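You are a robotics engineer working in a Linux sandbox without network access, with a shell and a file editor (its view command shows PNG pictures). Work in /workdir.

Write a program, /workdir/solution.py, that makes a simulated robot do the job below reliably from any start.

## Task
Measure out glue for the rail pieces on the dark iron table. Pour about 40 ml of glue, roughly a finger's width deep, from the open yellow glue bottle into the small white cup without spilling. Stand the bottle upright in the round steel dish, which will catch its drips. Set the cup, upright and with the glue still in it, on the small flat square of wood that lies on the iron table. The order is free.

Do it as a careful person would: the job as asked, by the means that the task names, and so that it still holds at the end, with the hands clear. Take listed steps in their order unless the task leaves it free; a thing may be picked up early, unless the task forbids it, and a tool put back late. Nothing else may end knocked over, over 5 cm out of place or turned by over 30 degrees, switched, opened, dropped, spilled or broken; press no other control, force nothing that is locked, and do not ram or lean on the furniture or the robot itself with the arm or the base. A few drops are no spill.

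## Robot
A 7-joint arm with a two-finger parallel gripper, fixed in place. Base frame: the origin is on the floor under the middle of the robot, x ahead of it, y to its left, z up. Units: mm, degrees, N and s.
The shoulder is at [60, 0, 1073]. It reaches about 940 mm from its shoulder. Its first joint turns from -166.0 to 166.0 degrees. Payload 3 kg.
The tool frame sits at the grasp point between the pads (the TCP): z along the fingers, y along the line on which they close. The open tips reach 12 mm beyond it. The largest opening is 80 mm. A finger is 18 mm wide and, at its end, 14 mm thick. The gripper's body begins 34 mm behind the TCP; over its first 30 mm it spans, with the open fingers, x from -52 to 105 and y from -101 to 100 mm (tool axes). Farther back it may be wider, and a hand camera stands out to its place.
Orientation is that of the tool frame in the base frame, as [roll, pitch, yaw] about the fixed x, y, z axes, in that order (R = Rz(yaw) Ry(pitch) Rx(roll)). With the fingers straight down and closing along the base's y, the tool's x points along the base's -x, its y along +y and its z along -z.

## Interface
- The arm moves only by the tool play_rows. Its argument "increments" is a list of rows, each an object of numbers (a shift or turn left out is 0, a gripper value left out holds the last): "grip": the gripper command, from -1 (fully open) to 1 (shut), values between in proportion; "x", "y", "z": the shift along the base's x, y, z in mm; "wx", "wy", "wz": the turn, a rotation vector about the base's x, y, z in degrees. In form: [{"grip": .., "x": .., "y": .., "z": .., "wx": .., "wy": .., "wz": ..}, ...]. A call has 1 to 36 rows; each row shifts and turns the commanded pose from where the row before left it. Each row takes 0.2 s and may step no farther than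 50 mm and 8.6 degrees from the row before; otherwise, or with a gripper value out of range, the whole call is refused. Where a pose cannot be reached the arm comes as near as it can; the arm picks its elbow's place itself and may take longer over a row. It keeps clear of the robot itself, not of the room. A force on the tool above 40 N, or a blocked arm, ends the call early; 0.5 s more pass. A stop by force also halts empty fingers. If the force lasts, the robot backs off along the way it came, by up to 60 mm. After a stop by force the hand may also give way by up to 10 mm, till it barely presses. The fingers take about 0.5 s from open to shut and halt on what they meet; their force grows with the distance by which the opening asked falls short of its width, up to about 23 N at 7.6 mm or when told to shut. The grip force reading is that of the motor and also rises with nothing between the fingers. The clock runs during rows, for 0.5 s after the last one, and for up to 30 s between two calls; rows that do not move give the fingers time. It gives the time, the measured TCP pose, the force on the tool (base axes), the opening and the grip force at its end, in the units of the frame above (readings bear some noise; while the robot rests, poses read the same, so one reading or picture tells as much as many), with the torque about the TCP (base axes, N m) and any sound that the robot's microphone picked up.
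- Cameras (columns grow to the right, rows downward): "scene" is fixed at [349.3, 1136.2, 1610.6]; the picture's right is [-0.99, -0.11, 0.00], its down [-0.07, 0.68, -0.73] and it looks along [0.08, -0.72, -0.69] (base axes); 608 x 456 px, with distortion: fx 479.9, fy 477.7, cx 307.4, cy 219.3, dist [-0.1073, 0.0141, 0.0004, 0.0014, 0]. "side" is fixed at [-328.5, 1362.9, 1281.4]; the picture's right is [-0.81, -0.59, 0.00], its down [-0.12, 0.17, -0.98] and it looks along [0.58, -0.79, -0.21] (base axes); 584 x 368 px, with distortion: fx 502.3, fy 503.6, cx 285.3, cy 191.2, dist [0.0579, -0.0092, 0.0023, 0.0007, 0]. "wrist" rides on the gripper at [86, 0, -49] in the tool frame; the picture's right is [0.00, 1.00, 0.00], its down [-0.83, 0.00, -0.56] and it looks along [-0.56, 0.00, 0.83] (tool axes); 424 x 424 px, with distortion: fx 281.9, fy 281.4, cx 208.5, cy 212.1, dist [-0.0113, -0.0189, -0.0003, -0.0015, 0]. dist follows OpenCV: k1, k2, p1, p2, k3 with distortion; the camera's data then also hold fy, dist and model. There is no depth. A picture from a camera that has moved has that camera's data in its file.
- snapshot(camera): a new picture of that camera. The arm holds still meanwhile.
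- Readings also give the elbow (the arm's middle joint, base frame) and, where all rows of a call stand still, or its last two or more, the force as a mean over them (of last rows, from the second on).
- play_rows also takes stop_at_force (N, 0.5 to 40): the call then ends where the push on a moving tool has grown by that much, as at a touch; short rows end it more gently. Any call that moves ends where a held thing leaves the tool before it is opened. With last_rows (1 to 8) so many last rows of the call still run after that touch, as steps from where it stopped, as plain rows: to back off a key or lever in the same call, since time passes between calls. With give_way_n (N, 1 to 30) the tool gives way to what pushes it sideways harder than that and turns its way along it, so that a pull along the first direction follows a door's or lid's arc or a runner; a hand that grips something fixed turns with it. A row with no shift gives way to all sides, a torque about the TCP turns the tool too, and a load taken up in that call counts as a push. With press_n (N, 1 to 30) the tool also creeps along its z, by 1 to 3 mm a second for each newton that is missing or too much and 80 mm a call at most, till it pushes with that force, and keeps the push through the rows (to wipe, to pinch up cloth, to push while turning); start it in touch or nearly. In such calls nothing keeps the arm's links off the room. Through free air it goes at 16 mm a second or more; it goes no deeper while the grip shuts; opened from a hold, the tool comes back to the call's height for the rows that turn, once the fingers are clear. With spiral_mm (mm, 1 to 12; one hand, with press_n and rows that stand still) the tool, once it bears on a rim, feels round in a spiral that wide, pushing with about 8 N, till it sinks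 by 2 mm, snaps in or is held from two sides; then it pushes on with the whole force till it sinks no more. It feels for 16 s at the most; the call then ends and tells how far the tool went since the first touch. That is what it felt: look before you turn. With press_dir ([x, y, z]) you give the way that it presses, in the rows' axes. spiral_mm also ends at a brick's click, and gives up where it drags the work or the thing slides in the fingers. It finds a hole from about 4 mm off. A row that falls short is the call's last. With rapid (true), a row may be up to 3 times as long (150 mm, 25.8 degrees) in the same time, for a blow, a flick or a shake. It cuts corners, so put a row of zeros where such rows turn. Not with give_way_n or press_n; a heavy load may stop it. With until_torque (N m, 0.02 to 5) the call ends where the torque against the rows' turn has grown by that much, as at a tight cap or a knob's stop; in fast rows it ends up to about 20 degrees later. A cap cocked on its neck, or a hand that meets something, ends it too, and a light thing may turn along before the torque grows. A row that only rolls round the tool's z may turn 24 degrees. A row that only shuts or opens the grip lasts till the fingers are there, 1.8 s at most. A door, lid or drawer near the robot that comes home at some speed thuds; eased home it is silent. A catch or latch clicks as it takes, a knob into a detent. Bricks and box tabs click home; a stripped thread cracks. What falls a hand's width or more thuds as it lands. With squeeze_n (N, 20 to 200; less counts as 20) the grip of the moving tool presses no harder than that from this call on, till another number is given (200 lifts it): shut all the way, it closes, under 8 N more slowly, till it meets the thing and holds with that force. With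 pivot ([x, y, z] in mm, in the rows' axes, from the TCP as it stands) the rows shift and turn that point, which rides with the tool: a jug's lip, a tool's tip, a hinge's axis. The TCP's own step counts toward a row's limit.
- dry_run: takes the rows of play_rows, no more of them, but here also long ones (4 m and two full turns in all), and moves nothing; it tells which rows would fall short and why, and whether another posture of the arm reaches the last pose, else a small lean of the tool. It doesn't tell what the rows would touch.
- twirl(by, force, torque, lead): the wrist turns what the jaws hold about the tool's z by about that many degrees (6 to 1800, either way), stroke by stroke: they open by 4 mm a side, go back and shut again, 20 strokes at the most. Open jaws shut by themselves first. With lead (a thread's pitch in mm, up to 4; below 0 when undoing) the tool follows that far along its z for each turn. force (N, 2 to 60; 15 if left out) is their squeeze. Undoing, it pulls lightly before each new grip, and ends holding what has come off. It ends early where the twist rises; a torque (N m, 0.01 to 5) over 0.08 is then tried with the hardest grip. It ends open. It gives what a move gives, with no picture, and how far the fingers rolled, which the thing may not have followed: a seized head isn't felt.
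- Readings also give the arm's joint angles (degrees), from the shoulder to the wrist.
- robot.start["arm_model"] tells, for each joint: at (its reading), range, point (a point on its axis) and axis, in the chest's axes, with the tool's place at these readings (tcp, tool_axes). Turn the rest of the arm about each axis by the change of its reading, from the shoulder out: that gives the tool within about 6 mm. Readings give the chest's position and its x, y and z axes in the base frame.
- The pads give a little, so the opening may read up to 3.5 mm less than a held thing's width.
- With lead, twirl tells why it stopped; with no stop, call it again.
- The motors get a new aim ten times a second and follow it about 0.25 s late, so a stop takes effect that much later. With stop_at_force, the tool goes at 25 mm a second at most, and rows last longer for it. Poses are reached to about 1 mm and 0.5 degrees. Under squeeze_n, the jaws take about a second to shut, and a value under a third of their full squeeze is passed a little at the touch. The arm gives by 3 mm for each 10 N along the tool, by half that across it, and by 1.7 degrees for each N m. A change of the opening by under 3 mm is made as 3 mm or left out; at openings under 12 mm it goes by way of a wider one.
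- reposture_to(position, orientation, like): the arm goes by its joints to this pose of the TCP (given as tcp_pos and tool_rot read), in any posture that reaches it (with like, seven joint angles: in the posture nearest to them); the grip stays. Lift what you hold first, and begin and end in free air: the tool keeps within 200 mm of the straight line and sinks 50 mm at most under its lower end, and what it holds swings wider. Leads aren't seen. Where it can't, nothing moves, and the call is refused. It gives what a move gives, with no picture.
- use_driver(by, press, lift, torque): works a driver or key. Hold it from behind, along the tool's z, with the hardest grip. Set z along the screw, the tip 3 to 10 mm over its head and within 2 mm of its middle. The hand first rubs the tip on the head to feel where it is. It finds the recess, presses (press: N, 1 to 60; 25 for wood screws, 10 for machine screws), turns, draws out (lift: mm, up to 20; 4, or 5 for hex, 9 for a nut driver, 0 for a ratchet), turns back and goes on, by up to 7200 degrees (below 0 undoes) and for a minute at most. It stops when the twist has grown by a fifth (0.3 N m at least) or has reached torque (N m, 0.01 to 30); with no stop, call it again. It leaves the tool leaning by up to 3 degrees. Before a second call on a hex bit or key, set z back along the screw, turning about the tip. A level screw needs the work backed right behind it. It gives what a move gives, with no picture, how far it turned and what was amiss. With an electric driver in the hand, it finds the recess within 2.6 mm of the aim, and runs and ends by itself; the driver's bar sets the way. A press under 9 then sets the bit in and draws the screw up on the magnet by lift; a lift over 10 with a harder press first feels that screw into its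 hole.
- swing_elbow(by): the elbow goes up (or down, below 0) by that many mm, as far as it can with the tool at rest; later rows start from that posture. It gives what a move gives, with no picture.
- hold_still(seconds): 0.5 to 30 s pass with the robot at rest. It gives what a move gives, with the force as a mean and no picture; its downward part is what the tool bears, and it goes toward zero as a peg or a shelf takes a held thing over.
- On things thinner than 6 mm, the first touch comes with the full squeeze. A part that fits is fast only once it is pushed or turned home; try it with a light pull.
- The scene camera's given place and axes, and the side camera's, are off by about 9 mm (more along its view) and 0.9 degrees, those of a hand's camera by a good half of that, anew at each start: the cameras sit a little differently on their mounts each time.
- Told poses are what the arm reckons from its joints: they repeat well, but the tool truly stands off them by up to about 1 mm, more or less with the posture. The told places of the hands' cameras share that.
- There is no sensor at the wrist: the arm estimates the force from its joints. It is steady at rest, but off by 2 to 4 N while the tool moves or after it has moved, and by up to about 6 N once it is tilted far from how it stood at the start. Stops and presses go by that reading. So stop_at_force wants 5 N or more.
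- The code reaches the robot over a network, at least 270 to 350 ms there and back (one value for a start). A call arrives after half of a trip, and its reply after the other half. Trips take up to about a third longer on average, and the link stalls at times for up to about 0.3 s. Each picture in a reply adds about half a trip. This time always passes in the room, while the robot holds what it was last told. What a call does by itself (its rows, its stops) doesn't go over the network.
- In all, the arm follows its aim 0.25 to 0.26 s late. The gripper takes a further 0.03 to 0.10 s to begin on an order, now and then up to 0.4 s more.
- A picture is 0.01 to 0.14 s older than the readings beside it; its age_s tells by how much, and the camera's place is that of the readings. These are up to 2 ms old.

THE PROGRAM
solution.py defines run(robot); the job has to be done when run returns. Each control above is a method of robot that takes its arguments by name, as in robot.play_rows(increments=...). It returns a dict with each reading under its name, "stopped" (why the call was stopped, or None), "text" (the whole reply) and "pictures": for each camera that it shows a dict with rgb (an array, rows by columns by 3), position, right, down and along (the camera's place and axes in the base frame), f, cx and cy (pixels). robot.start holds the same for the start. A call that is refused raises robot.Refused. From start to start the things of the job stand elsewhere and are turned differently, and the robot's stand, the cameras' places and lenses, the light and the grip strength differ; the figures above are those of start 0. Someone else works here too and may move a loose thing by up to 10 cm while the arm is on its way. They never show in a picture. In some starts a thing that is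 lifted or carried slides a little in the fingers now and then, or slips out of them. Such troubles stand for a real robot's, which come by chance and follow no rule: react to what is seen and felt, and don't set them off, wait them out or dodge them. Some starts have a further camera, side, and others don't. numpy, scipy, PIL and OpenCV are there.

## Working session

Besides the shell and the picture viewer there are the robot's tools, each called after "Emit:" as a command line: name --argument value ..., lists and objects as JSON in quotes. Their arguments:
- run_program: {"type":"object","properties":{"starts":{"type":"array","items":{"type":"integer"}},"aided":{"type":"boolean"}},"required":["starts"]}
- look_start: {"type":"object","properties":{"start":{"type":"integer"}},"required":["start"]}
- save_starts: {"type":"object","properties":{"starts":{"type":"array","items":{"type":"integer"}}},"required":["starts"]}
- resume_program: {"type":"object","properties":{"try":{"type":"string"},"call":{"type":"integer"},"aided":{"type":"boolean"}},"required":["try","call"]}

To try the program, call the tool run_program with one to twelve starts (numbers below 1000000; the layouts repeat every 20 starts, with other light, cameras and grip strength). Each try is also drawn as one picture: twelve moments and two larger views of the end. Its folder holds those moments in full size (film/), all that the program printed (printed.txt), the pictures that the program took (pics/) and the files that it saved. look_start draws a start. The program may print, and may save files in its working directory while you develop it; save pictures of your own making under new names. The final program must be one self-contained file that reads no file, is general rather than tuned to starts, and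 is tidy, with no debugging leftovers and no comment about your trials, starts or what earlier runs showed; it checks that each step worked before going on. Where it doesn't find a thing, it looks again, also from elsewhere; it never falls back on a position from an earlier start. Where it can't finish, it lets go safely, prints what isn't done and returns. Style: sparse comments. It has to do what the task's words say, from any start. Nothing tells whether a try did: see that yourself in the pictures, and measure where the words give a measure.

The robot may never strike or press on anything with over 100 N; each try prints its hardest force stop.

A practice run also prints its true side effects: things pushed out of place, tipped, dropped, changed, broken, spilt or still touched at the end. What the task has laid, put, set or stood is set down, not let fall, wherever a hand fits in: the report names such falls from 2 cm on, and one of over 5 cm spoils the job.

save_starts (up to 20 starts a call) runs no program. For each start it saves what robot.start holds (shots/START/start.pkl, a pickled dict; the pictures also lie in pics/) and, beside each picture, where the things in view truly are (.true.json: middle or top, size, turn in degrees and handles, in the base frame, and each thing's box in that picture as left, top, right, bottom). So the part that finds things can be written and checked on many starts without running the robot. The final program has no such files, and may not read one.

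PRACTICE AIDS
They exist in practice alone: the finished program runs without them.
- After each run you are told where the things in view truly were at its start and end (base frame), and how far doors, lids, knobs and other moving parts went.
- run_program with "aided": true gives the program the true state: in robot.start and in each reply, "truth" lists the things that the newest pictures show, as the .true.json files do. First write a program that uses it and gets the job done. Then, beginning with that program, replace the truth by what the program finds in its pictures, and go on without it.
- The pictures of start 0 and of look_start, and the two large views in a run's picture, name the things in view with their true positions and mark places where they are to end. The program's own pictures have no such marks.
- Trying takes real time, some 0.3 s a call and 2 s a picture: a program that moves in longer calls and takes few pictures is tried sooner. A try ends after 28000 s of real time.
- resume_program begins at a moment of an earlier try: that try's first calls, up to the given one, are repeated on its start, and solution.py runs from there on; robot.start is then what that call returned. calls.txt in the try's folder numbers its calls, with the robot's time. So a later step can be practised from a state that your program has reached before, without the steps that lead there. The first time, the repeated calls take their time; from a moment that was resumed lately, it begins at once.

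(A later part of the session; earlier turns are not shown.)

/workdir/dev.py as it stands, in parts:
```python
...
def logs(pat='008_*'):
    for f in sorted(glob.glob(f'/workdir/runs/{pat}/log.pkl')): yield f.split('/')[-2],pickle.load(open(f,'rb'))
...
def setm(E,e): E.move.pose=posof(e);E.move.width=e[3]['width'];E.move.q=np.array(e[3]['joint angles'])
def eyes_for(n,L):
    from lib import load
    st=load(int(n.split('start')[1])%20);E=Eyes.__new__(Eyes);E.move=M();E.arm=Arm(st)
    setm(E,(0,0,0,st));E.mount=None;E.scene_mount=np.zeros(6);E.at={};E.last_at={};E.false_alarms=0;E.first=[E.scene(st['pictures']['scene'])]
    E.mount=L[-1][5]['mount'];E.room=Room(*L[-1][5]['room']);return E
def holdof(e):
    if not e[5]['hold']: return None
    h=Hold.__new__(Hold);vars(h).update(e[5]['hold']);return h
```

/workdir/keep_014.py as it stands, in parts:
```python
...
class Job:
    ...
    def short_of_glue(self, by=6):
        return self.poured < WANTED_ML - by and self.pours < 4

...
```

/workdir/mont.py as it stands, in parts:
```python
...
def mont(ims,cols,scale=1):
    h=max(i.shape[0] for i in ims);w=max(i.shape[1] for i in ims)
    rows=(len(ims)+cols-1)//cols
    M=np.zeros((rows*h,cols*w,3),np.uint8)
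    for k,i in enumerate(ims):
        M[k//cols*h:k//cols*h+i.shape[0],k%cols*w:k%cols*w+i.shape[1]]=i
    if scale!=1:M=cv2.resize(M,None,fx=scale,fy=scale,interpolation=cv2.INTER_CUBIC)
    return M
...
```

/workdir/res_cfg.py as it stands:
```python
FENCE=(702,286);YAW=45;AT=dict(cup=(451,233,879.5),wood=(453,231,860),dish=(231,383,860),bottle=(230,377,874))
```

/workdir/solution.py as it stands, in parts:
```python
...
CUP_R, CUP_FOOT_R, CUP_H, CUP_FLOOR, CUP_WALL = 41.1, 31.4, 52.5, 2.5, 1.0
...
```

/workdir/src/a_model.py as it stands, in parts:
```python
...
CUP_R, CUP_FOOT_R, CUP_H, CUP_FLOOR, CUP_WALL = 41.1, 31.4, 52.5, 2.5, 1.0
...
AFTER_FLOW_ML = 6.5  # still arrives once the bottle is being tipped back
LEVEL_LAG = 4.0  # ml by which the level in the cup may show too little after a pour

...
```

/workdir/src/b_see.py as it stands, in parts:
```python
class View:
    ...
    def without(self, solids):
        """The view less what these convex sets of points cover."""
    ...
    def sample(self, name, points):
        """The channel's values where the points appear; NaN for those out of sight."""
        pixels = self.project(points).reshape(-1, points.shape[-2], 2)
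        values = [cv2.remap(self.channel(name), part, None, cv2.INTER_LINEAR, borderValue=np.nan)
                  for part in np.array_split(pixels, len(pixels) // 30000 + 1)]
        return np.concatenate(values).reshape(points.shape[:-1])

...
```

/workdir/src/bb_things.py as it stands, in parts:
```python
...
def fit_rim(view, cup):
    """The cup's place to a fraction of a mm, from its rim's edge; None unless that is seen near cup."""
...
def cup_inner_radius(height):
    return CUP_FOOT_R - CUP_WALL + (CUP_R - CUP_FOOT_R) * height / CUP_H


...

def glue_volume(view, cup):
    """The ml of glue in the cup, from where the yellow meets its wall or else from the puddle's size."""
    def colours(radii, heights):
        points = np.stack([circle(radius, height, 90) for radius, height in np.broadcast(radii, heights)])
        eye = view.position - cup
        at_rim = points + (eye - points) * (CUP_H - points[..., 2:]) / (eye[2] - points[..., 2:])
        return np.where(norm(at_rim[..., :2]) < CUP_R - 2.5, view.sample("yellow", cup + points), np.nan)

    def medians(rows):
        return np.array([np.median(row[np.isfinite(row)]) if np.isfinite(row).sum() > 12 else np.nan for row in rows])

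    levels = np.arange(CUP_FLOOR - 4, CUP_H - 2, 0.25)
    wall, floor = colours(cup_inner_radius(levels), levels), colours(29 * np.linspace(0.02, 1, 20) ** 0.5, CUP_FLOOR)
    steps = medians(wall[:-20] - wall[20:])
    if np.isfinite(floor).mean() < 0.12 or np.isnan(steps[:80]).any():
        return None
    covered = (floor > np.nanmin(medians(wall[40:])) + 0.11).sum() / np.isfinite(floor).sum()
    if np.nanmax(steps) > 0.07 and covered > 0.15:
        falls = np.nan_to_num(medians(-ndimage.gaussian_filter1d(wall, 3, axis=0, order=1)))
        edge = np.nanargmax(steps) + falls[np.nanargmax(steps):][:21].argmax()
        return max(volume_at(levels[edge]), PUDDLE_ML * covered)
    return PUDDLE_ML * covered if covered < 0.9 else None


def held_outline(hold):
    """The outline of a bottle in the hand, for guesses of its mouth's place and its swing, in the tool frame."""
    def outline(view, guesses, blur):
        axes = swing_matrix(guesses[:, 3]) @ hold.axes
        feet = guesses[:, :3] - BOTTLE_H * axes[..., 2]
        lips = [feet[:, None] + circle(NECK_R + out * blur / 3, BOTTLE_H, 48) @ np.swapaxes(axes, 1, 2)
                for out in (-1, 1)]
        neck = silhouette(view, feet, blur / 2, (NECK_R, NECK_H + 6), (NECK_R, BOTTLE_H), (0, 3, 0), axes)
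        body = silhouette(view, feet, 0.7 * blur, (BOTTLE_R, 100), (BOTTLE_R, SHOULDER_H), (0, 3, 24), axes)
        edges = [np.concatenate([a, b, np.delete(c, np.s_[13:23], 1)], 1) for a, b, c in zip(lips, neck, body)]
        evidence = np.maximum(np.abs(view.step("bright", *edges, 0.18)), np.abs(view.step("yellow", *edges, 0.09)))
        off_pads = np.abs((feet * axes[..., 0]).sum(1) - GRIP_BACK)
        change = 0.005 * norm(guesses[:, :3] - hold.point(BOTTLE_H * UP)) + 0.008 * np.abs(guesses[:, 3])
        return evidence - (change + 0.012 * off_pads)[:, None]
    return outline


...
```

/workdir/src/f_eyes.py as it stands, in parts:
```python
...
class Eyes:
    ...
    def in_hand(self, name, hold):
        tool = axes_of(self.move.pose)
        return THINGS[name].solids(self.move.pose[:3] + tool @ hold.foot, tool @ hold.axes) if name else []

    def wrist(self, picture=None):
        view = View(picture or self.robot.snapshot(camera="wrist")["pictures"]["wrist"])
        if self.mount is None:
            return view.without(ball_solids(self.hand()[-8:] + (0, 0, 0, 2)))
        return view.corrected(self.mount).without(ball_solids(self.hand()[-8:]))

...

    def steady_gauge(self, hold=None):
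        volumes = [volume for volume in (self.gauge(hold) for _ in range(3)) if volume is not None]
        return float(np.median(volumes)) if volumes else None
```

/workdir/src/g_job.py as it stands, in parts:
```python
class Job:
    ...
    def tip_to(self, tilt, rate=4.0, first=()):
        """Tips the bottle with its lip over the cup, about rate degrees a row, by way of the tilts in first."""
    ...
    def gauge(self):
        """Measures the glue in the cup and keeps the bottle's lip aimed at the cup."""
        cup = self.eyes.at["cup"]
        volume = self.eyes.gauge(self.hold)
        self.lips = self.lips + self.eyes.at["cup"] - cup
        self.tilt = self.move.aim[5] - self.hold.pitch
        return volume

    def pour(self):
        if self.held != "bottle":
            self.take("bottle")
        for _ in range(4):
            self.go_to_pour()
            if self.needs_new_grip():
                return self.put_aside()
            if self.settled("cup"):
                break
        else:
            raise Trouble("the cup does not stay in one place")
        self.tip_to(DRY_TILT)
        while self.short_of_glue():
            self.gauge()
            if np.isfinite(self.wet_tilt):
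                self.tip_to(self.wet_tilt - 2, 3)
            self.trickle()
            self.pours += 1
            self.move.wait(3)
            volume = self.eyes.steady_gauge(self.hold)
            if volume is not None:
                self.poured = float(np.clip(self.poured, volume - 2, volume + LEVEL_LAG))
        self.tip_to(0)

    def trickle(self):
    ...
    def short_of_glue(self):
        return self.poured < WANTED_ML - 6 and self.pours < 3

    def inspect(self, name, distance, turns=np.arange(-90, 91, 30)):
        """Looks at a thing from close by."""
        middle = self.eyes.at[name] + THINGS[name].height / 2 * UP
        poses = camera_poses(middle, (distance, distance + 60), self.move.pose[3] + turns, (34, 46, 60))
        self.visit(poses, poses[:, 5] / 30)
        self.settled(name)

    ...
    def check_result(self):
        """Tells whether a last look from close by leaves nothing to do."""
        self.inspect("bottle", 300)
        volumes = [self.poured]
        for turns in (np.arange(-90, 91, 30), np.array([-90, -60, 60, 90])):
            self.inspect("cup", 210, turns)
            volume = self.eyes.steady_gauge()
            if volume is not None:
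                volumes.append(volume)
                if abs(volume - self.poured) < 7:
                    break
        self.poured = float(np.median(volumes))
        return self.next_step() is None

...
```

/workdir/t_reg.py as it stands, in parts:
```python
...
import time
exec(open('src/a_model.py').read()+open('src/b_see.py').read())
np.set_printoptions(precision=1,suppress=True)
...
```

```bash
cd /workdir; python - <<'E'
def sub(p,a,b):
    s=open(p).read();assert s.count(a)==1,(p,a,s.count(a));open(p,'w').write(s.replace(a,b))
p='src/g_job.py'
sub(p,'''        volumes = [self.poured]
        for turns in (np.arange(-90, 91, 30), np.array([-90, -60, 60, 90])):
            self.inspect("cup", 210, turns)
            volume = self.eyes.steady_gauge()
            if volume is not None:
                volumes.append(volume)
                if abs(volume - self.poured) < 7:
                    break
        self.poured = float(np.median(volumes))
''','''        volumes = []
        for turns in (np.arange(-90, 91, 30), np.array([-90, -60, 60, 90])):
            self.inspect("cup", 210, turns)
            volume = self.eyes.steady_gauge()
            if volume is not None:
                volumes.append(volume)
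                if abs(volume - self.poured) < 7:
                    break
        if len(volumes) == 2:  # glare can spoil one view, so it takes two to overrule the pour's own measure
            self.allow_for(np.median([self.poured, *volumes]))
''')
sub(p,'''        while self.short_of_glue():
            self.gauge()
            if np.isfinite(self.wet_tilt):
''','''        self.poured = max(self.poured, self.gauge() or 0)
        while self.short_of_glue():
            if np.isfinite(self.wet_tilt):
''')
sub(p,'''            volume = self.eyes.steady_gauge(self.hold)
            if volume is not None:
                self.poured = float(np.clip(self.poured, volume - 2, volume + LEVEL_LAG))
        self.tip_to(0)
''','''            self.allow_for(self.eyes.steady_gauge(self.hold))
            self.gauge()
        self.tip_to(0)

    def allow_for(self, volume):
        """Keeps the reckoned amount of glue within what a reading of its settled level allows."""
        if volume is not None:
            self.poured = float(np.clip(self.poured, volume - 1, volume + LEVEL_LAG))
''')
sub('src/a_model.py','LEVEL_LAG = 4.0','LEVEL_LAG = 5.0')
E
sed -n '/def gauge/,/def inspect/p' src/g_job.py
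```

```text
    def gauge(self):
        """Measures the glue in the cup and keeps the bottle's lip aimed at the cup."""
        cup = self.eyes.at["cup"]
        volume = self.eyes.gauge(self.hold)
        self.lips = self.lips + self.eyes.at["cup"] - cup
        self.tilt = self.move.aim[5] - self.hold.pitch
        return volume

    def pour(self):
        if self.held != "bottle":
            self.take("bottle")
        for _ in range(4):
            self.go_to_pour()
            if self.needs_new_grip():
                return self.put_aside()
            if self.settled("cup"):
                break
        else:
            raise Trouble("the cup does not stay in one place")
        self.tip_to(DRY_TILT)
        self.poured = max(self.poured, self.gauge() or 0)
        while self.short_of_glue():
            if np.isfinite(self.wet_tilt):
                self.tip_to(self.wet_tilt - 2, 3)
            self.trickle()
            self.pours += 1
            self.move.wait(3)
            self.allow_for(self.eyes.steady_gauge(self.hold))
            self.gauge()
        self.tip_to(0)

    def allow_for(self, volume):
        """Keeps the reckoned amount of glue within what a reading of its settled level allows."""
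        if volume is not None:
            self.poured = float(np.clip(self.poured, volume - 1, volume + LEVEL_LAG))

    def trickle(self):
        """Tips the bottle further, step by step, until enough glue is on its way, and then back.

        The level in the cup can lag behind, so a running bottle is also reckoned to add some glue at each step.
        """
        before, blind = self.poured, 0
        while self.tilt < TILTS[-1]:
            volume = self.gauge()
            blind = blind + 1 if volume is None and self.tilt > DRY_TILT + 10 else 0
            if blind > 2:
                self.eyes.lose("cup")
                raise Trouble("cannot see into the cup")
            self.poured = max(self.poured, volume or 0)
            running = self.poured > before + 5 or self.tilt > self.wet_tilt
            step, gain = np.interp(self.tilt, *POUR_STEPS), np.interp(self.poured, *STEP_ML)
            if running:
                self.wet_tilt = self.tilt
                share = max(0, (WANTED_ML - AFTER_FLOW_ML - self.poured) / gain)
                if share < 1:
                    self.poured += share * gain + AFTER_FLOW_ML
                    rows = np.arange(1, share * STEP_ROWS)
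                    return self.tip_to(self.tilt - 10, first=self.tilt + step * rows / STEP_ROWS)
                self.poured += 0.75 * gain
            self.tip_to(self.tilt + step * (not blind))
        self.tip_to(self.tilt - 10)

    def short_of_glue(self):
        return self.poured < WANTED_ML - 6 and self.pours < 3

    def inspect(self, name, distance, turns=np.arange(-90, 91, 30)):
```

```bash
cd /workdir; python - <<'E'
def sub(p,a,b):
    s=open(p).read();assert s.count(a)==1,(p,a,s.count(a));open(p,'w').write(s.replace(a,b))
p='src/g_job.py'
sub(p,'''            self.allow_for(self.eyes.steady_gauge(self.hold))
            self.gauge()
''','''            self.allow_for(steady(self.gauge))
''')
sub(p,'volume = self.eyes.steady_gauge()','volume = steady(self.eyes.gauge)')
sub(p,'self.pours < 3','self.pours < 4')
sub('src/f_eyes.py','''
    def steady_gauge(self, hold=None):
        volumes = [volume for volume in (self.gauge(hold) for _ in range(3)) if volume is not None]
        return float(np.median(volumes)) if volumes else None
''','''

def steady(gauge):
    """The median of a few readings, or None if there is none."""
    volumes = [volume for volume in (gauge() for _ in range(3)) if volume is not None]
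    return float(np.median(volumes)) if volumes else None
''')
E
python - <<'E'
from dev import *
ims=[]
for n,L in logs('0[12][41]_start302'):
    G=[e for e in L if e[0].endswith('gauge')]
    top=[e for e in G if not e[5]['held']];pv=[e for e in G if e[5]['held']]
    for e in (pv[1],pv[-7],pv[-4],top[0],top[-1]): ims.append(e[2]['rgb'][:330,50:380,::-1].copy())
cv2.imwrite('v/a.png',mont(ims,5,1))
E
```

```text
(no output)
```

View /workdir/v/a.png

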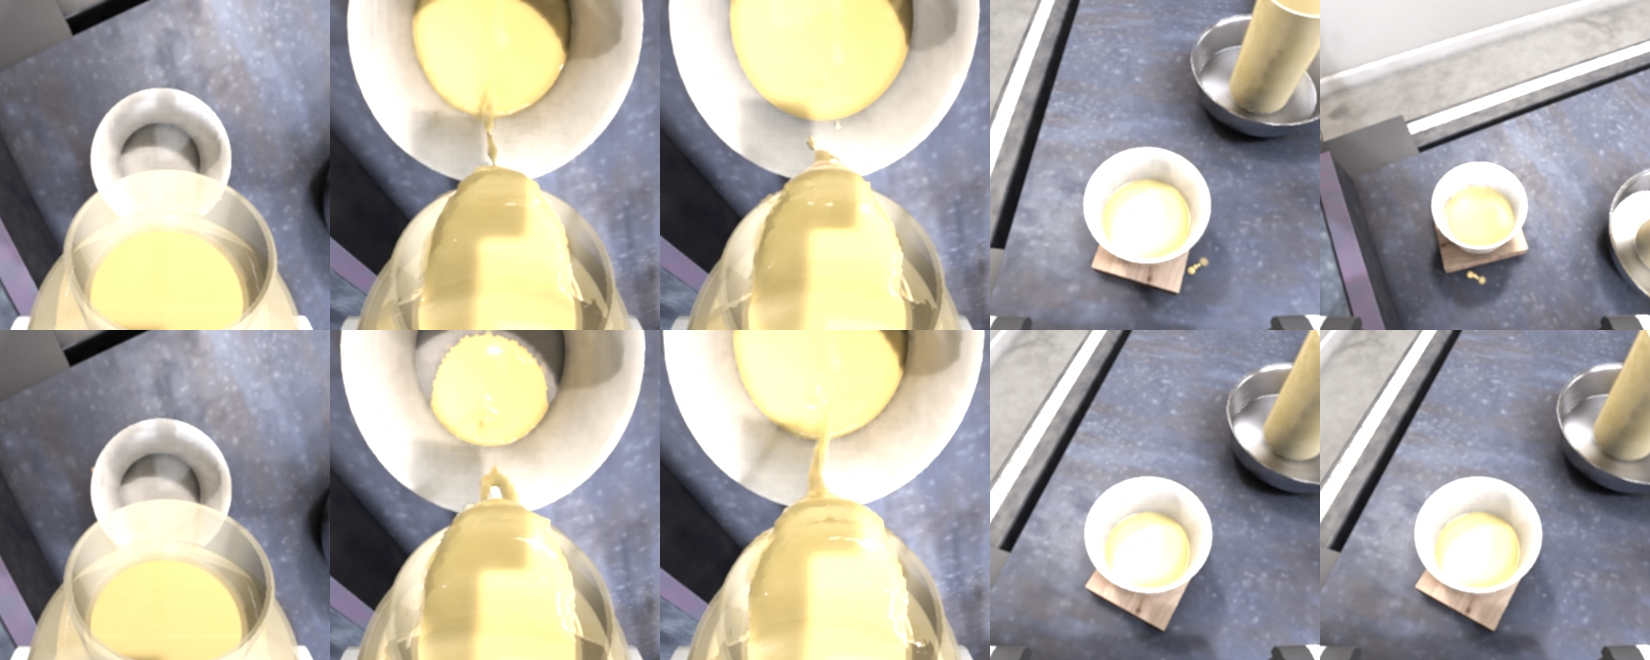

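```bash
cd /workdir; cat > t_wash.py <<'E'
from dev import *
import inspect
src=open('src/bb_things.py').read();a=src.index('def glue_volume');b=src.index('def held_outline')
new=src[a:b].replace('def glue_volume','def gv2').replace('def colours(radii, heights):','def colours(radii, heights, name="yellow"):').replace('view.sample("yellow", cup + points)','view.sample(name, cup + points)')
new=new.replace('''    covered = (floor > np.nanmin(medians(wall[40:])) + 0.11).sum()''','''    washed = colours(29 * np.linspace(0.02, 1, 20) ** 0.5, CUP_FLOOR, "white") > np.log(235 + 15)
    covered = ((floor > np.nanmin(medians(wall[40:])) + 0.11) | washed).sum()''')
exec(new)
for n,L in logs('0[12][134]_*'):
    E=eyes_for(n,L);o=[]
    G=[e for e in L if e[0].endswith('gauge')]
    for e in G[::2]:
        setm(E,e);v=E.wrist(e[2]);h=holdof(e) if e[5]['held']=='bottle' else None
        if h: v=v.without(E.in_hand('bottle',h))
        c=fit_rim(v,e[5]['at']['cup'])
        if c is None: continue
        a,b=glue_volume(v,c),gv2(v,c)
        if (a is None)!=(b is None) or a is not None and abs(a-b)>1: o.append((round(e[5]['tilt']),a and round(a),b and round(b)))
    if o: print(n,o)
E
timeout 570 python t_wash.py
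```

```text
011_start107 [(70, 0, 2)]
014_start302 [(0, 2, 51), (0, 1, 50)]
014_start307 [(61, np.float64(0.0), 5), (64, np.float64(0.0), 2), (66, np.float64(0.0), 4)]
```

```bash
cd /workdir; python - <<'E'
s=open('t_wash.py').read()
a=s.index("new=new.replace('''    covered");b=s.index('exec(new)')
s=s[:a]+'''new=new.replace("    steps = medians","""    floor[colours(29 * np.linspace(0.02, 1, 20) ** 0.5, CUP_FLOOR, "white") > np.log(235 + 15)] = np.nan
    steps = medians""")
'''+s[b:]
open('t_wash.py','w').write(s)
E
timeout 570 python t_wash.py
```

```text
014_start302 [(0, 2, 51), (0, 1, None)]
```

```bash
cd /workdir; python - <<'E'
def sub(p,a,b):
    s=open(p).read();assert s.count(a)==1,(p,a,s.count(a));open(p,'w').write(s.replace(a,b))
p='src/bb_things.py'
sub(p,'def colours(radii, heights):','def colours(radii, heights, channel="yellow"):')
sub(p,'view.sample("yellow", cup + points), np.nan)','view.sample(channel, cup + points), np.nan)')
sub(p,'''    levels = np.arange(CUP_FLOOR - 4, CUP_H - 2, 0.25)
    wall, floor = colours(cup_inner_radius(levels), levels), colours(29 * np.linspace(0.02, 1, 20) ** 0.5, CUP_FLOOR)
''','''    levels, rings = np.arange(CUP_FLOOR - 4, CUP_H - 2, 0.25), 29 * np.linspace(0.02, 1, 20) ** 0.5
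    wall, floor = colours(cup_inner_radius(levels), levels), colours(rings, CUP_FLOOR)
    floor[colours(rings, CUP_FLOOR, "white") > np.log(250)] = np.nan  # overexposed, so of no known colour
''')
sub('src/g_job.py','# glare can spoil one view, so it takes two to overrule the pour\'s own measure','# it takes two views to overrule what was measured while pouring')
E
cat src/*.py > solution.py; python -c "import solution"; awk 'length>120' solution.py; cp solution.py keep_024.py; rm -rf runs/*/pics
```

```text
(no output)
```

Emit:
run_program --starts '[500,501,502,503,504,506,507,515,516,519]'

```text
start 500: the program ran to its end; ended at 197 s after 149 calls; force stops 0; side effects: none; picture: runs/024_start500/film.png
truly, at the start (base frame, mm): glue bottle middle [777.0, 374.0, 944.0], turned 29.0 degrees; glue cup middle [664.0, 372.0, 886.0], turned -178.0 degrees; steel parts dish middle [418.0, 681.0, 881.0], turned -164.0 degrees; rail offcut middle [506.0, 374.0, 870.0], turned 4.0 degrees
truly, at the end (base frame, mm): glue bottle middle [416.0, 683.0, 958.0], turned 64.0 degrees; glue cup middle [510.0, 377.0, 906.0], turned -175.0 degrees; steel parts dish middle [418.0, 681.0, 881.0], turned -164.0 degrees; rail offcut middle [506.0, 374.0, 870.0], turned 4.0 degrees; fence middle [699.0, 256.0, 891.0], slid to 0.0 (shut -920.0, open 570.0); red nozzle cover middle [670.0, 173.0, 907.0], turned 90.0 degrees; nozzle cap middle [670.0, 173.0, 886.0], turned 90.0 degrees; oil jar lid middle [685.0, 565.0, 865.0], turned 90.0 degrees; upper right bar clamp tail stop middle [882.0, 464.0, 986.0], slid to 0.0 (shut -337.0, open 180.0); jar of finishing oil middle [780.0, 575.0, 903.0], turned 90.0 degrees; oil brush middle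 [745.0, 650.0, 868.0], turned 178.0 degrees; wax sponge middle [600.0, 730.0, 876.0]
truly, parts that move: upper right bar clamp tail stop slides from -337 (shut) to 180 (open) mm: 0 at the start, 0 to 0 on the way, 0 at the end; fence slides from -920 (shut) to 570 (open) mm: 0 at the start, 0 to 0 on the way, 0 at the end; upper right bar clamp pull pin slides from 0 (shut) to 7 (open) mm: -0 at the start, -0 to -0 on the way, -0 at the end; middle bar clamp tail stop slides from -337 (shut) to 180 (open) mm: 0 at the start, 0 to 0 on the way, 0 at the end
Done, with about 40 ml in the cup.

start 501: the program ran to its end; ended at 192 s after 131 calls; force stops 0; side effects: none; picture: runs/024_start501/film.png
truly, at the start (base frame, mm): glue bottle middle [764.0, -306.0, 944.0], turned -128.0 degrees; glue cup middle [660.0, -215.0, 886.0], turned 134.0 degrees; steel parts dish middle [701.0, 30.0, 881.0], turned 70.0 degrees; rail offcut middle [500.0, -29.0, 870.0], turned -88.0 degrees; red nozzle cover middle [560.0, -387.0, 907.0], turned 45.0 degrees; nozzle cap middle [560.0, -387.0, 886.0], turned 45.0 degrees; fence middle [640.0, -348.0, 891.0], slid to 0.0 (shut -920.0, open 570.0)
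truly, at the end (base frame, mm): glue bottle middle [702.0, 32.0, 958.0], turned -36.0 degrees; glue cup middle [499.0, -29.0, 906.0], turned 137.0 degrees; steel parts dish middle [701.0, 30.0, 881.0], turned 70.0 degrees; rail offcut middle [500.0, -29.0, 870.0], turned -88.0 degrees; red nozzle cover middle [560.0, -387.0, 907.0], turned 45.0 degrees; fence middle [640.0, -348.0, 891.0], slid to 0.0 (shut -920.0, open 570.0); fence lock lever middle [285.0, 6.0, 777.0], turned to -0.0 degrees (shut 0.0, open 75.0); oil jar lid middle [849.0, -120.0, 865.0], turned 45.0 degrees
truly, parts that move: fence slides from -920 (shut) to 570 (open) mm: 0 at the start, 0 to 0 on the way, 0 at the end; upper right bar clamp tail stop slides from -337 (shut) to 180 (open) mm: 0 at the start, 0 to 0 on the way, 0 at the end; upper right bar clamp pull pin slides from 0 (shut) to 7 (open) mm: -0 at the start, -0 to -0 on the way, -0 at the end; middle bar clamp pull pin slides from 0 (shut) to 7 (open) mm: -0 at the start, -0 to -0 on the way, -0 at the end; fence lock lever turns from 0 (shut) to 75 (open) degrees: -0 at the start, -0 to -0 on the way, -0 at the end; middle bar clamp tail stop slides from -337 (shut) to 180 (open) mm: 0 at the start, 0 to 0 on the way, 0 at the end
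Done, with about 38 ml in the cup.

start 502: the program ran to its end; ended at 192 s after 150 calls; force stops 0; side effects: none; picture: runs/024_start502/film.png
truly, at the start (base frame, mm): glue bottle middle [848.0, 370.0, 944.0], turned -179.0 degrees; glue cup middle [635.0, 406.0, 886.0], turned -64.0 degrees; steel parts dish middle [542.0, 595.0, 881.0], turned 87.0 degrees; rail offcut middle [443.0, 421.0, 870.0], turned -101.0 degrees
truly, at the end (base frame, mm): glue bottle middle [541.0, 595.0, 958.0], turned -162.0 degrees; glue cup middle [440.0, 421.0, 906.0], turned -16.0 degrees; steel parts dish middle [542.0, 595.0, 881.0], turned 87.0 degrees; rail offcut middle [443.0, 421.0, 870.0], turned -101.0 degrees; fence middle [699.0, 256.0, 891.0], slid to 0.0 (shut -920.0, open 570.0); red nozzle cover middle [670.0, 173.0, 907.0], turned 90.0 degrees; fence lock lever middle [197.0, 256.0, 777.0], turned to -0.0 degrees (shut 0.0, open 75.0); oil jar lid middle [685.0, 565.0, 865.0], turned 90.0 degrees; jar of finishing oil middle [780.0, 575.0, 903.0], turned 90.0 degrees; wax sponge middle [600.0, 730.0, 876.0]; upper right bar clamp pull pin middle [873.0, 464.0, 934.0], slid to -0.0 (shut 0.0, open 7.0); oil brush middle [745.0, 650.0, 868.0], turned 178.0 degrees
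truly, parts that move: upper right bar clamp tail stop slides from -337 (shut) to 180 (open) mm: 0 at the start, 0 to 0 on the way, 0 at the end; fence slides from -920 (shut) to 570 (open) mm: 0 at the start, 0 to 0 on the way, 0 at the end; upper right bar clamp pull pin slides from 0 (shut) to 7 (open) mm: -0 at the start, -0 to -0 on the way, -0 at the end; middle bar clamp pull pin slides from 0 (shut) to 7 (open) mm: -0 at the start, -0 to -0 on the way, -0 at the end; middle bar clamp tail stop slides from -337 (shut) to 180 (open) mm: 0 at the start, 0 to 0 on the way, 0 at the end; fence lock lever turns from 0 (shut) to 75 (open) degrees: -0 at the start, -0 to -0 on the way, -0 at the end; right bar clamp pull pin slides from 0 (shut) to 7 (open) mm: -0 at the start, -0 to -0 on the way, -0 at the end; right bar clamp tail stop slides from -337 (shut) to 180 (open) mm: 0 at the start, 0 to 0 on the way, 0 at the end
Done, with about 40 ml in the cup.

start 503: the program ran to its end; ended at 211 s after 157 calls; force stops 0; side effects: none; picture: runs/024_start503/film.png
truly, at the start (base frame, mm): glue bottle middle [787.0, -329.0, 944.0], turned 84.0 degrees; glue cup middle [700.0, -255.0, 886.0], turned 110.0 degrees; steel parts dish middle [699.0, 95.0, 881.0], turned 123.0 degrees; rail offcut middle [577.0, -112.0, 870.0], turned -144.0 degrees; red nozzle cover middle [561.0, -387.0, 907.0], turned 45.0 degrees; nozzle cap middle [561.0, -387.0, 886.0], turned 45.0 degrees
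truly, at the end (base frame, mm): glue bottle middle [700.0, 89.0, 958.0], turned -147.0 degrees; glue cup middle [579.0, -110.0, 906.0], turned 114.0 degrees; steel parts dish middle [699.0, 95.0, 881.0], turned 123.0 degrees; rail offcut middle [577.0, -112.0, 870.0], turned -144.0 degrees; fence middle [640.0, -348.0, 891.0], slid to 0.0 (shut -920.0, open 570.0); red nozzle cover middle [561.0, -387.0, 907.0], turned 45.0 degrees; nozzle cap middle [561.0, -387.0, 886.0], turned 45.0 degrees; oil jar lid middle [849.0, -120.0, 865.0], turned 45.0 degrees; jar of finishing oil middle [923.0, -180.0, 903.0], turned 45.0 degrees; upper right bar clamp pull pin middle [910.0, -325.0, 934.0], slid to -0.0 (shut 0.0, open 7.0); upper right bar clamp tail stop middle [917.0, -331.0, 986.0], slid to 0.0 (shut -337.0, open 180.0); oil brush middle [951.0, -103.0, 868.0], turned 133.0 degrees; fence lock lever middle [285.0, 6.0, 777.0], turned to -0.0 degrees (shut 0.0, open 75.0); middle bar clamp pull pin middle [619.0, -616.0, 964.0], slid to -0.0 (shut 0.0, open 7.0); wax sponge middle [905.0, 57.0, 876.0]; middle bar clamp tail stop middle [625.0, -622.0, 912.0], slid to 0.0 (shut -337.0, open 180.0)
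truly, parts that move: upper right bar clamp tail stop slides from -337 (shut) to 180 (open) mm: 0 at the start, 0 to 0 on the way, 0 at the end; fence slides from -920 (shut) to 570 (open) mm: 0 at the start, 0 to 0 on the way, 0 at the end; upper right bar clamp pull pin slides from 0 (shut) to 7 (open) mm: -0 at the start, -0 to -0 on the way, -0 at the end; middle bar clamp pull pin slides from 0 (shut) to 7 (open) mm: -0 at the start, -0 to -0 on the way, -0 at the end; middle bar clamp tail stop slides from -337 (shut) to 180 (open) mm: 0 at the start, 0 to 0 on the way, 0 at the end; fence lock lever turns from 0 (shut) to 75 (open) degrees: -0 at the start, -0 to -0 on the way, -0 at the end
Done, with about 40 ml in the cup.

start 504: the program ran to its end; ended at 214 s after 148 calls; force stops 0; side effects: none; picture: runs/024_start504/film.png
truly, at the start (base frame, mm): glue bottle middle [788.0, -364.0, 944.0], turned -114.0 degrees; glue cup middle [662.0, -197.0, 886.0], turned -62.0 degrees; steel parts dish middle [721.0, 104.0, 881.0], turned -52.0 degrees; rail offcut middle [542.0, 14.0, 870.0], turned 6.0 degrees; red nozzle cover middle [560.0, -387.0, 907.0], turned 45.0 degrees; nozzle cap middle [560.0, -387.0, 886.0], turned 45.0 degrees
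truly, at the end (base frame, mm): glue bottle middle [721.0, 104.0, 958.0], turned -89.0 degrees; glue cup middle [542.0, 16.0, 906.0], turned -62.0 degrees; steel parts dish middle [721.0, 104.0, 881.0], turned -52.0 degrees; rail offcut middle [542.0, 14.0, 870.0], turned 6.0 degrees; wax sponge middle [905.0, 56.0, 876.0]; fence lock lever middle [285.0, 6.0, 777.0], turned to -0.0 degrees (shut 0.0, open 75.0); oil jar lid middle [849.0, -120.0, 865.0], turned 45.0 degrees
truly, parts that move: upper right bar clamp tail stop slides from -337 (shut) to 180 (open) mm: 0 at the start, 0 to 0 on the way, 0 at the end; fence slides from -920 (shut) to 570 (open) mm: 0 at the start, 0 to 0 on the way, 0 at the end; upper right bar clamp pull pin slides from 0 (shut) to 7 (open) mm: -0 at the start, -0 to -0 on the way, -0 at the end; middle bar clamp pull pin slides from 0 (shut) to 7 (open) mm: -0 at the start, -0 to -0 on the way, -0 at the end; fence lock lever turns from 0 (shut) to 75 (open) degrees: -0 at the start, -0 to -0 on the way, -0 at the end; middle bar clamp tail stop slides from -337 (shut) to 180 (open) mm: 0 at the start, 0 to 0 on the way, 0 at the end
Done, with about 41 ml in the cup.

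start 506: the program ran to its end; ended at 214 s after 148 calls; force stops 0; side effects: none; picture: runs/024_start506/film.png
truly, at the start (base frame, mm): glue bottle middle [867.0, 372.0, 944.0], turned 154.0 degrees; glue cup middle [427.0, 498.0, 886.0], turned 74.0 degrees; steel parts dish middle [588.0, 550.0, 881.0], turned 90.0 degrees; rail offcut middle [472.0, 375.0, 870.0], turned 63.0 degrees
truly, at the end (base frame, mm): glue bottle middle [589.0, 551.0, 958.0], turned -173.0 degrees; glue cup middle [472.0, 376.0, 906.0], turned 74.0 degrees; steel parts dish middle [588.0, 550.0, 881.0], turned 90.0 degrees; rail offcut middle [472.0, 375.0, 870.0], turned 63.0 degrees; red nozzle cover middle [720.0, 173.0, 907.0], turned 90.0 degrees; fence middle [749.0, 256.0, 891.0], slid to 0.0 (shut -920.0, open 570.0); fence lock lever middle [247.0, 256.0, 777.0], turned to -0.0 degrees (shut 0.0, open 75.0); oil jar lid middle [735.0, 565.0, 865.0], turned 90.0 degrees
truly, parts that move: upper right bar clamp tail stop slides from -337 (shut) to 180 (open) mm: 0 at the start, 0 to 0 on the way, 0 at the end; fence slides from -920 (shut) to 570 (open) mm: 0 at the start, 0 to 0 on the way, 0 at the end; upper right bar clamp pull pin slides from 0 (shut) to 7 (open) mm: -0 at the start, -0 to -0 on the way, -0 at the end; middle bar clamp pull pin slides from 0 (shut) to 7 (open) mm: -0 at the start, -0 to -0 on the way, -0 at the end; middle bar clamp tail stop slides from -337 (shut) to 180 (open) mm: 0 at the start, 0 to 0 on the way, 0 at the end; fence lock lever turns from 0 (shut) to 75 (open) degrees: -0 at the start, -0 to -0 on the way, -0 at the end
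Done, with about 41 ml in the cup.

start 507: the program ran to its end; ended at 194 s after 139 calls; force stops 0; side effects: none; picture: runs/024_start507/film.png
truly, at the start (base frame, mm): glue bottle middle [811.0, 163.0, 944.0], turned 122.0 degrees; glue cup middle [717.0, 370.0, 886.0], turned 94.0 degrees; steel parts dish middle [551.0, 468.0, 881.0], turned -97.0 degrees; rail offcut middle [406.0, 570.0, 870.0], turned -9.0 degrees; fence lock lever middle [247.0, 256.0, 777.0], turned to -0.0 degrees (shut 0.0, open 75.0)
truly, at the end (base frame, mm): glue bottle middle [553.0, 470.0, 958.0], turned -137.0 degrees; glue cup middle [404.0, 569.0, 906.0], turned 96.0 degrees; steel parts dish middle [551.0, 468.0, 881.0], turned -97.0 degrees; rail offcut middle [406.0, 570.0, 870.0], turned -9.0 degrees; oil jar lid middle [735.0, 565.0, 865.0], turned 90.0 degrees; wax sponge middle [650.0, 730.0, 876.0]; fence lock lever middle [247.0, 256.0, 777.0], turned to -0.0 degrees (shut 0.0, open 75.0); fence middle [749.0, 256.0, 891.0], slid to 0.0 (shut -920.0, open 570.0)
truly, parts that move: fence lock lever turns from 0 (shut) to 75 (open) degrees: -0 at the start, -0 to -0 on the way, -0 at the end; upper right bar clamp tail stop slides from -337 (shut) to 180 (open) mm: 0 at the start, 0 to 0 on the way, 0 at the end; fence slides from -920 (shut) to 570 (open) mm: 0 at the start, 0 to 0 on the way, 0 at the end; upper right bar clamp pull pin slides from 0 (shut) to 7 (open) mm: -0 at the start, -0 to -0 on the way, -0 at the end; middle bar clamp pull pin slides from 0 (shut) to 7 (open) mm: -0 at the start, -0 to -0 on the way, -0 at the end; middle bar clamp tail stop slides from -337 (shut) to 180 (open) mm: 0 at the start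, 0 to 0 on the way, 0 at the end
Done, with about 40 ml in the cup.

start 515: the program ran to its end; ended at 178 s after 134 calls; force stops 0; side effects: none; picture: runs/024_start515/film.png
truly, at the start (base frame, mm): glue bottle middle [706.0, -255.0, 944.0], turned -151.0 degrees; glue cup middle [642.0, -124.0, 886.0], turned 144.0 degrees; steel parts dish middle [695.0, 120.0, 881.0], turned 37.0 degrees; rail offcut middle [485.0, -16.0, 870.0], turned -36.0 degrees; fence lock lever middle [285.0, 6.0, 777.0], turned to -0.0 degrees (shut 0.0, open 75.0)
truly, at the end (base frame, mm): glue bottle middle [695.0, 117.0, 958.0], turned 164.0 degrees; glue cup middle [486.0, -14.0, 906.0], turned 147.0 degrees; steel parts dish middle [695.0, 120.0, 881.0], turned 37.0 degrees; rail offcut middle [485.0, -16.0, 870.0], turned -36.0 degrees; fence lock lever middle [285.0, 6.0, 777.0], turned to -0.0 degrees (shut 0.0, open 75.0)
truly, parts that move: fence lock lever turns from 0 (shut) to 75 (open) degrees: -0 at the start, -0 to -0 on the way, -0 at the end; upper right bar clamp tail stop slides from -337 (shut) to 180 (open) mm: 0 at the start, 0 to 0 on the way, 0 at the end; fence slides from -920 (shut) to 570 (open) mm: 0 at the start, 0 to 0 on the way, 0 at the end; upper right bar clamp pull pin slides from 0 (shut) to 7 (open) mm: -0 at the start, -0 to -0 on the way, -0 at the end; middle bar clamp tail stop slides from -337 (shut) to 180 (open) mm: 0 at the start, 0 to 0 on the way, 0 at the end
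Done, with about 40 ml in the cup.

start 516: the program ran to its end; ended at 216 s after 155 calls; force stops 0; side effects: none; picture: runs/024_start516/film.png
truly, at the start (base frame, mm): glue bottle middle [322.0, 783.0, 944.0], turned -111.0 degrees; glue cup middle [212.0, 651.0, 886.0], turned -83.0 degrees; steel parts dish middle [-11.0, 697.0, 881.0], turned 131.0 degrees; rail offcut middle [89.0, 540.0, 870.0], turned 37.0 degrees; fence lock lever middle [-6.0, 285.0, 777.0], turned to -0.0 degrees (shut 0.0, open 75.0)
truly, at the end (base frame, mm): glue bottle middle [-11.0, 695.0, 958.0], turned -54.0 degrees; glue cup middle [87.0, 543.0, 906.0], turned -84.0 degrees; steel parts dish middle [-11.0, 697.0, 881.0], turned 131.0 degrees; rail offcut middle [89.0, 540.0, 870.0], turned 38.0 degrees; red nozzle cover middle [387.0, 561.0, 907.0], turned 135.0 degrees; fence middle [348.0, 640.0, 891.0], slid to 0.0 (shut -920.0, open 570.0); oil jar lid middle [120.0, 849.0, 865.0], turned 135.0 degrees; fence lock lever middle [-6.0, 285.0, 777.0], turned to -0.0 degrees (shut 0.0, open 75.0); jar of finishing oil middle [180.0, 923.0, 903.0], turned 135.0 degrees; upper right bar clamp pull pin middle [325.0, 910.0, 934.0], slid to -0.0 (shut 0.0, open 7.0); upper right bar clamp tail stop middle [331.0, 917.0, 986.0], slid to 0.0 (shut -337.0, open 180.0); oil brush middle [103.0, 951.0, 868.0], turned -137.0 degrees
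truly, parts that move: fence lock lever turns from 0 (shut) to 75 (open) degrees: -0 at the start, -0 to -0 on the way, -0 at the end; upper right bar clamp tail stop slides from -337 (shut) to 180 (open) mm: 0 at the start, 0 to 0 on the way, 0 at the end; fence slides from -920 (shut) to 570 (open) mm: 0 at the start, 0 to 0 on the way, 0 at the end; upper right bar clamp pull pin slides from 0 (shut) to 7 (open) mm: -0 at the start, -0 to -0 on the way, -0 at the end; middle bar clamp pull pin slides from 0 (shut) to 7 (open) mm: -0 at the start, -0 to -0 on the way, -0 at the end; middle bar clamp tail stop slides from -337 (shut) to 180 (open) mm: 0 at the start, 0 to 0 on the way, 0 at the end
Trying again: lost sight of the cup.
Done, with about 40 ml in the cup.

start 519: the program ran to its end; ended at 194 s after 139 calls; force stops 0; side effects: none; picture: runs/024_start519/film.png
truly, at the start (base frame, mm): glue bottle middle [799.0, -356.0, 944.0], turned -39.0 degrees; glue cup middle [685.0, -200.0, 886.0], turned 73.0 degrees; steel parts dish middle [696.0, 68.0, 881.0], turned -149.0 degrees; rail offcut middle [489.0, -30.0, 870.0], turned -60.0 degrees; fence lock lever middle [285.0, 6.0, 777.0], turned to -0.0 degrees (shut 0.0, open 75.0)
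truly, at the end (base frame, mm): glue bottle middle [696.0, 77.0, 958.0], turned 57.0 degrees; glue cup middle [490.0, -25.0, 906.0], turned 77.0 degrees; steel parts dish middle [696.0, 68.0, 881.0], turned -149.0 degrees; rail offcut middle [489.0, -30.0, 870.0], turned -60.0 degrees; red nozzle cover middle [561.0, -387.0, 907.0], turned 45.0 degrees; fence middle [640.0, -348.0, 891.0], slid to 0.0 (shut -920.0, open 570.0); fence lock lever middle [285.0, 6.0, 777.0], turned to -0.0 degrees (shut 0.0, open 75.0); oil jar lid middle [849.0, -120.0, 865.0], turned 45.0 degrees
truly, parts that move: fence lock lever turns from 0 (shut) to 75 (open) degrees: -0 at the start, -0 to -0 on the way, -0 at the end; upper right bar clamp tail stop slides from -337 (shut) to 180 (open) mm: 0 at the start, 0 to 0 on the way, 0 at the end; fence slides from -920 (shut) to 570 (open) mm: 0 at the start, 0 to 0 on the way, 0 at the end; upper right bar clamp pull pin slides from 0 (shut) to 7 (open) mm: -0 at the start, -0 to -0 on the way, -0 at the end; middle bar clamp pull pin slides from 0 (shut) to 7 (open) mm: -0 at the start, -0 to -0 on the way, -0 at the end; middle bar clamp tail stop slides from -337 (shut) to 180 (open) mm: 0 at the start, 0 to 0 on the way, 0 at the end
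Done, with about 37 ml in the cup.
```

```bash
cd /workdir; python - <<'E'
from dev import *
ims=[]
for d in sorted(glob.glob('runs/024_*')):
    f=sorted(glob.glob(d+'/pics/*_wrist.png'))[-1];im=cv2.resize(cv2.imread(f),(330,330),interpolation=cv2.INTER_AREA)
    cv2.putText(im,d[-3:],(4,18),0,.6,(0,0,255),2);ims.append(im)
cv2.imwrite('v/a.png',mont(ims,5,1))
E
```

```text
(no output)
```

View /workdir/v/a.png

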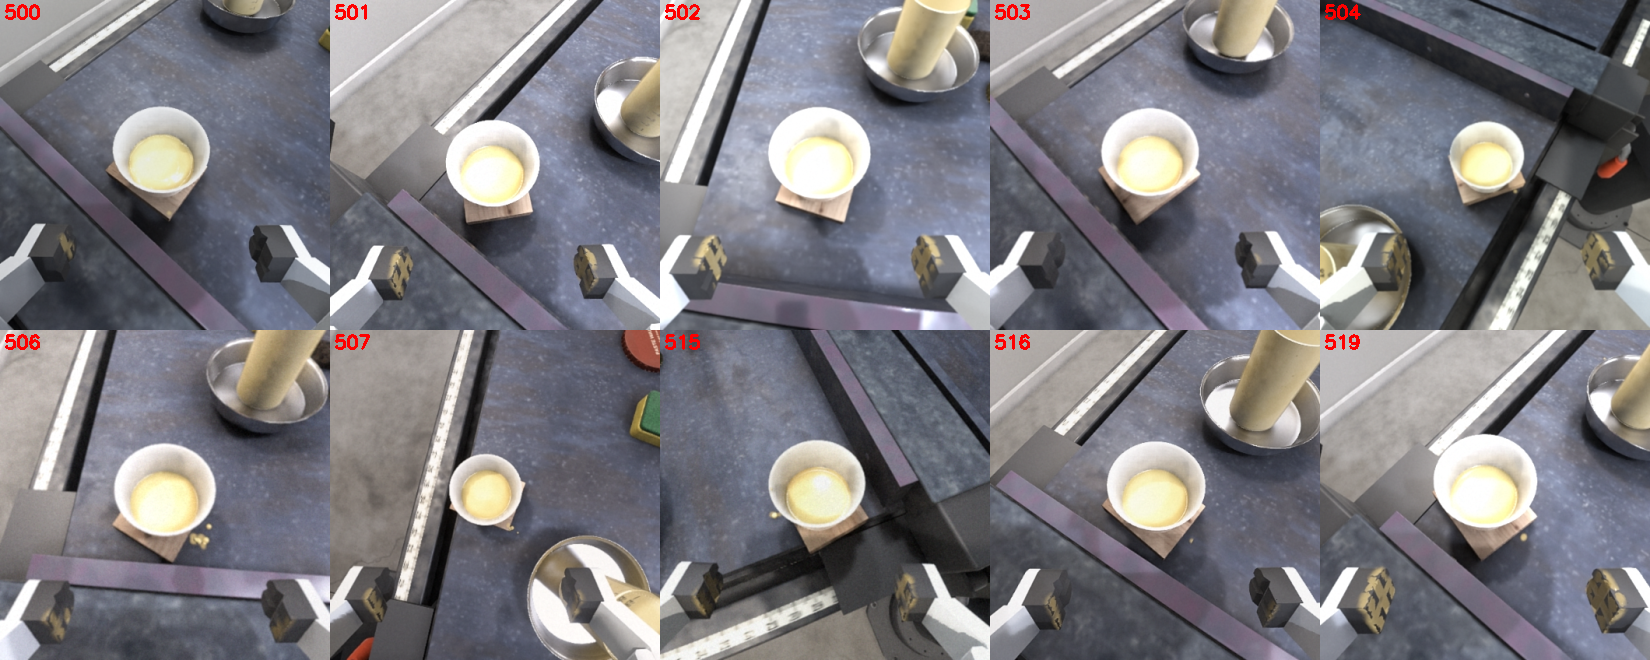

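View /workdir/runs/024_start516/film.png

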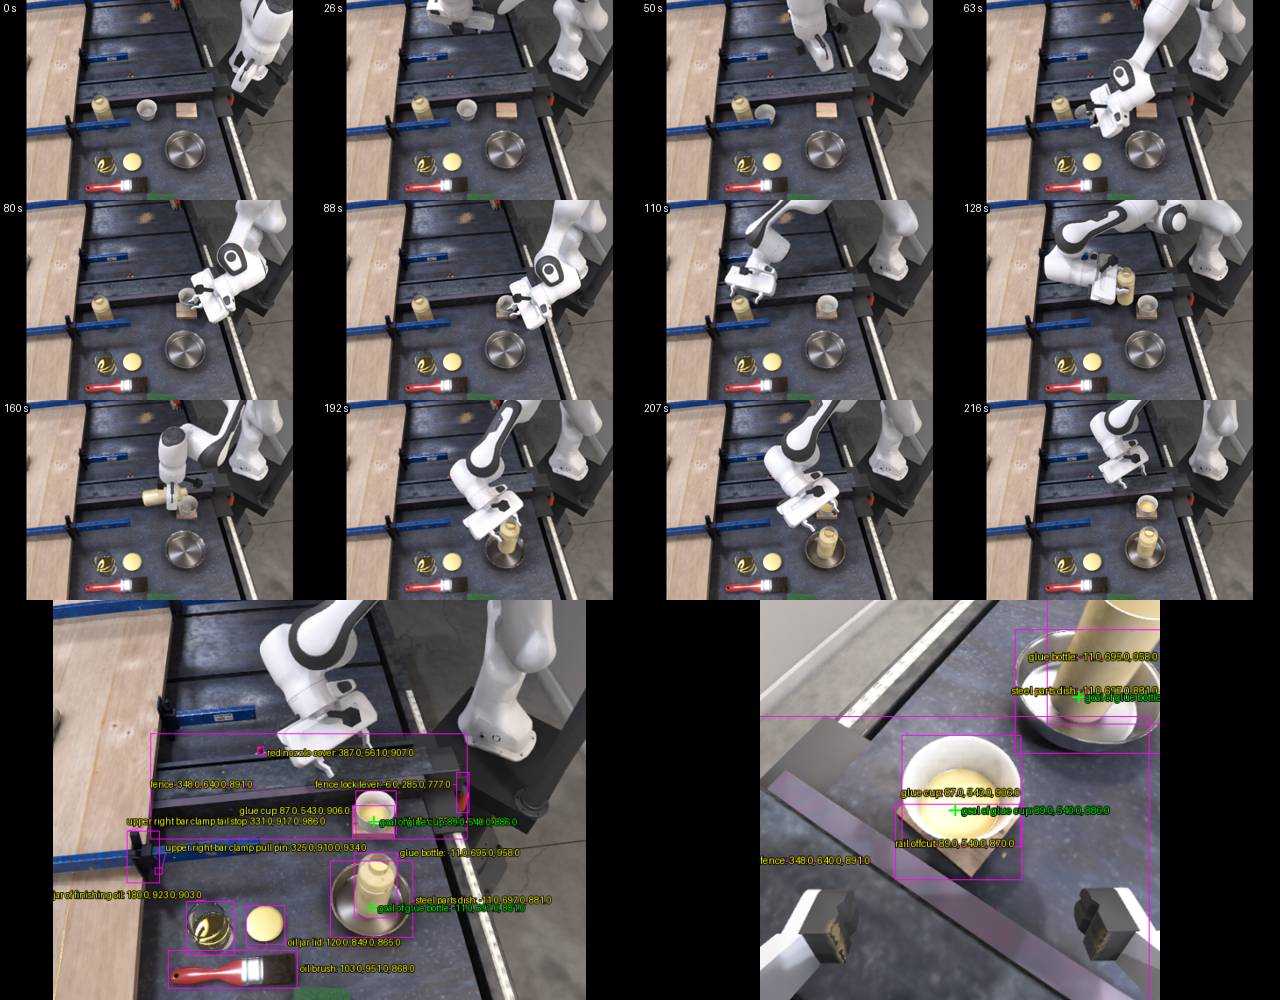

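```bash
cd /workdir; python - <<'E'
from dev import *
ims=[]
d='runs/024_start506'
F=sorted(glob.glob(d+'/pics/*_wrist.png'))
print(len(F),[f.split('/')[-1][:3] for f in F[-30:]])
for f in [F[0]]+F[-20:-6]:
    im=cv2.resize(cv2.imread(f),(330,330),interpolation=cv2.INTER_AREA)
    cv2.putText(im,f.split('/')[-1][:3],(4,18),0,.6,(0,0,255),2);ims.append(im)
cv2.imwrite('v/a.png',mont(ims,5,1))
E
```

```text
67 ['101', '103', '106', '108', '110', '112', '115', '117', '119', '123', '124', '125', '127', '129', '132', '134', '136', '140', '141', '142', '147', '149', '152', '155', '159', '162', '165', '167', '168', '169']
```

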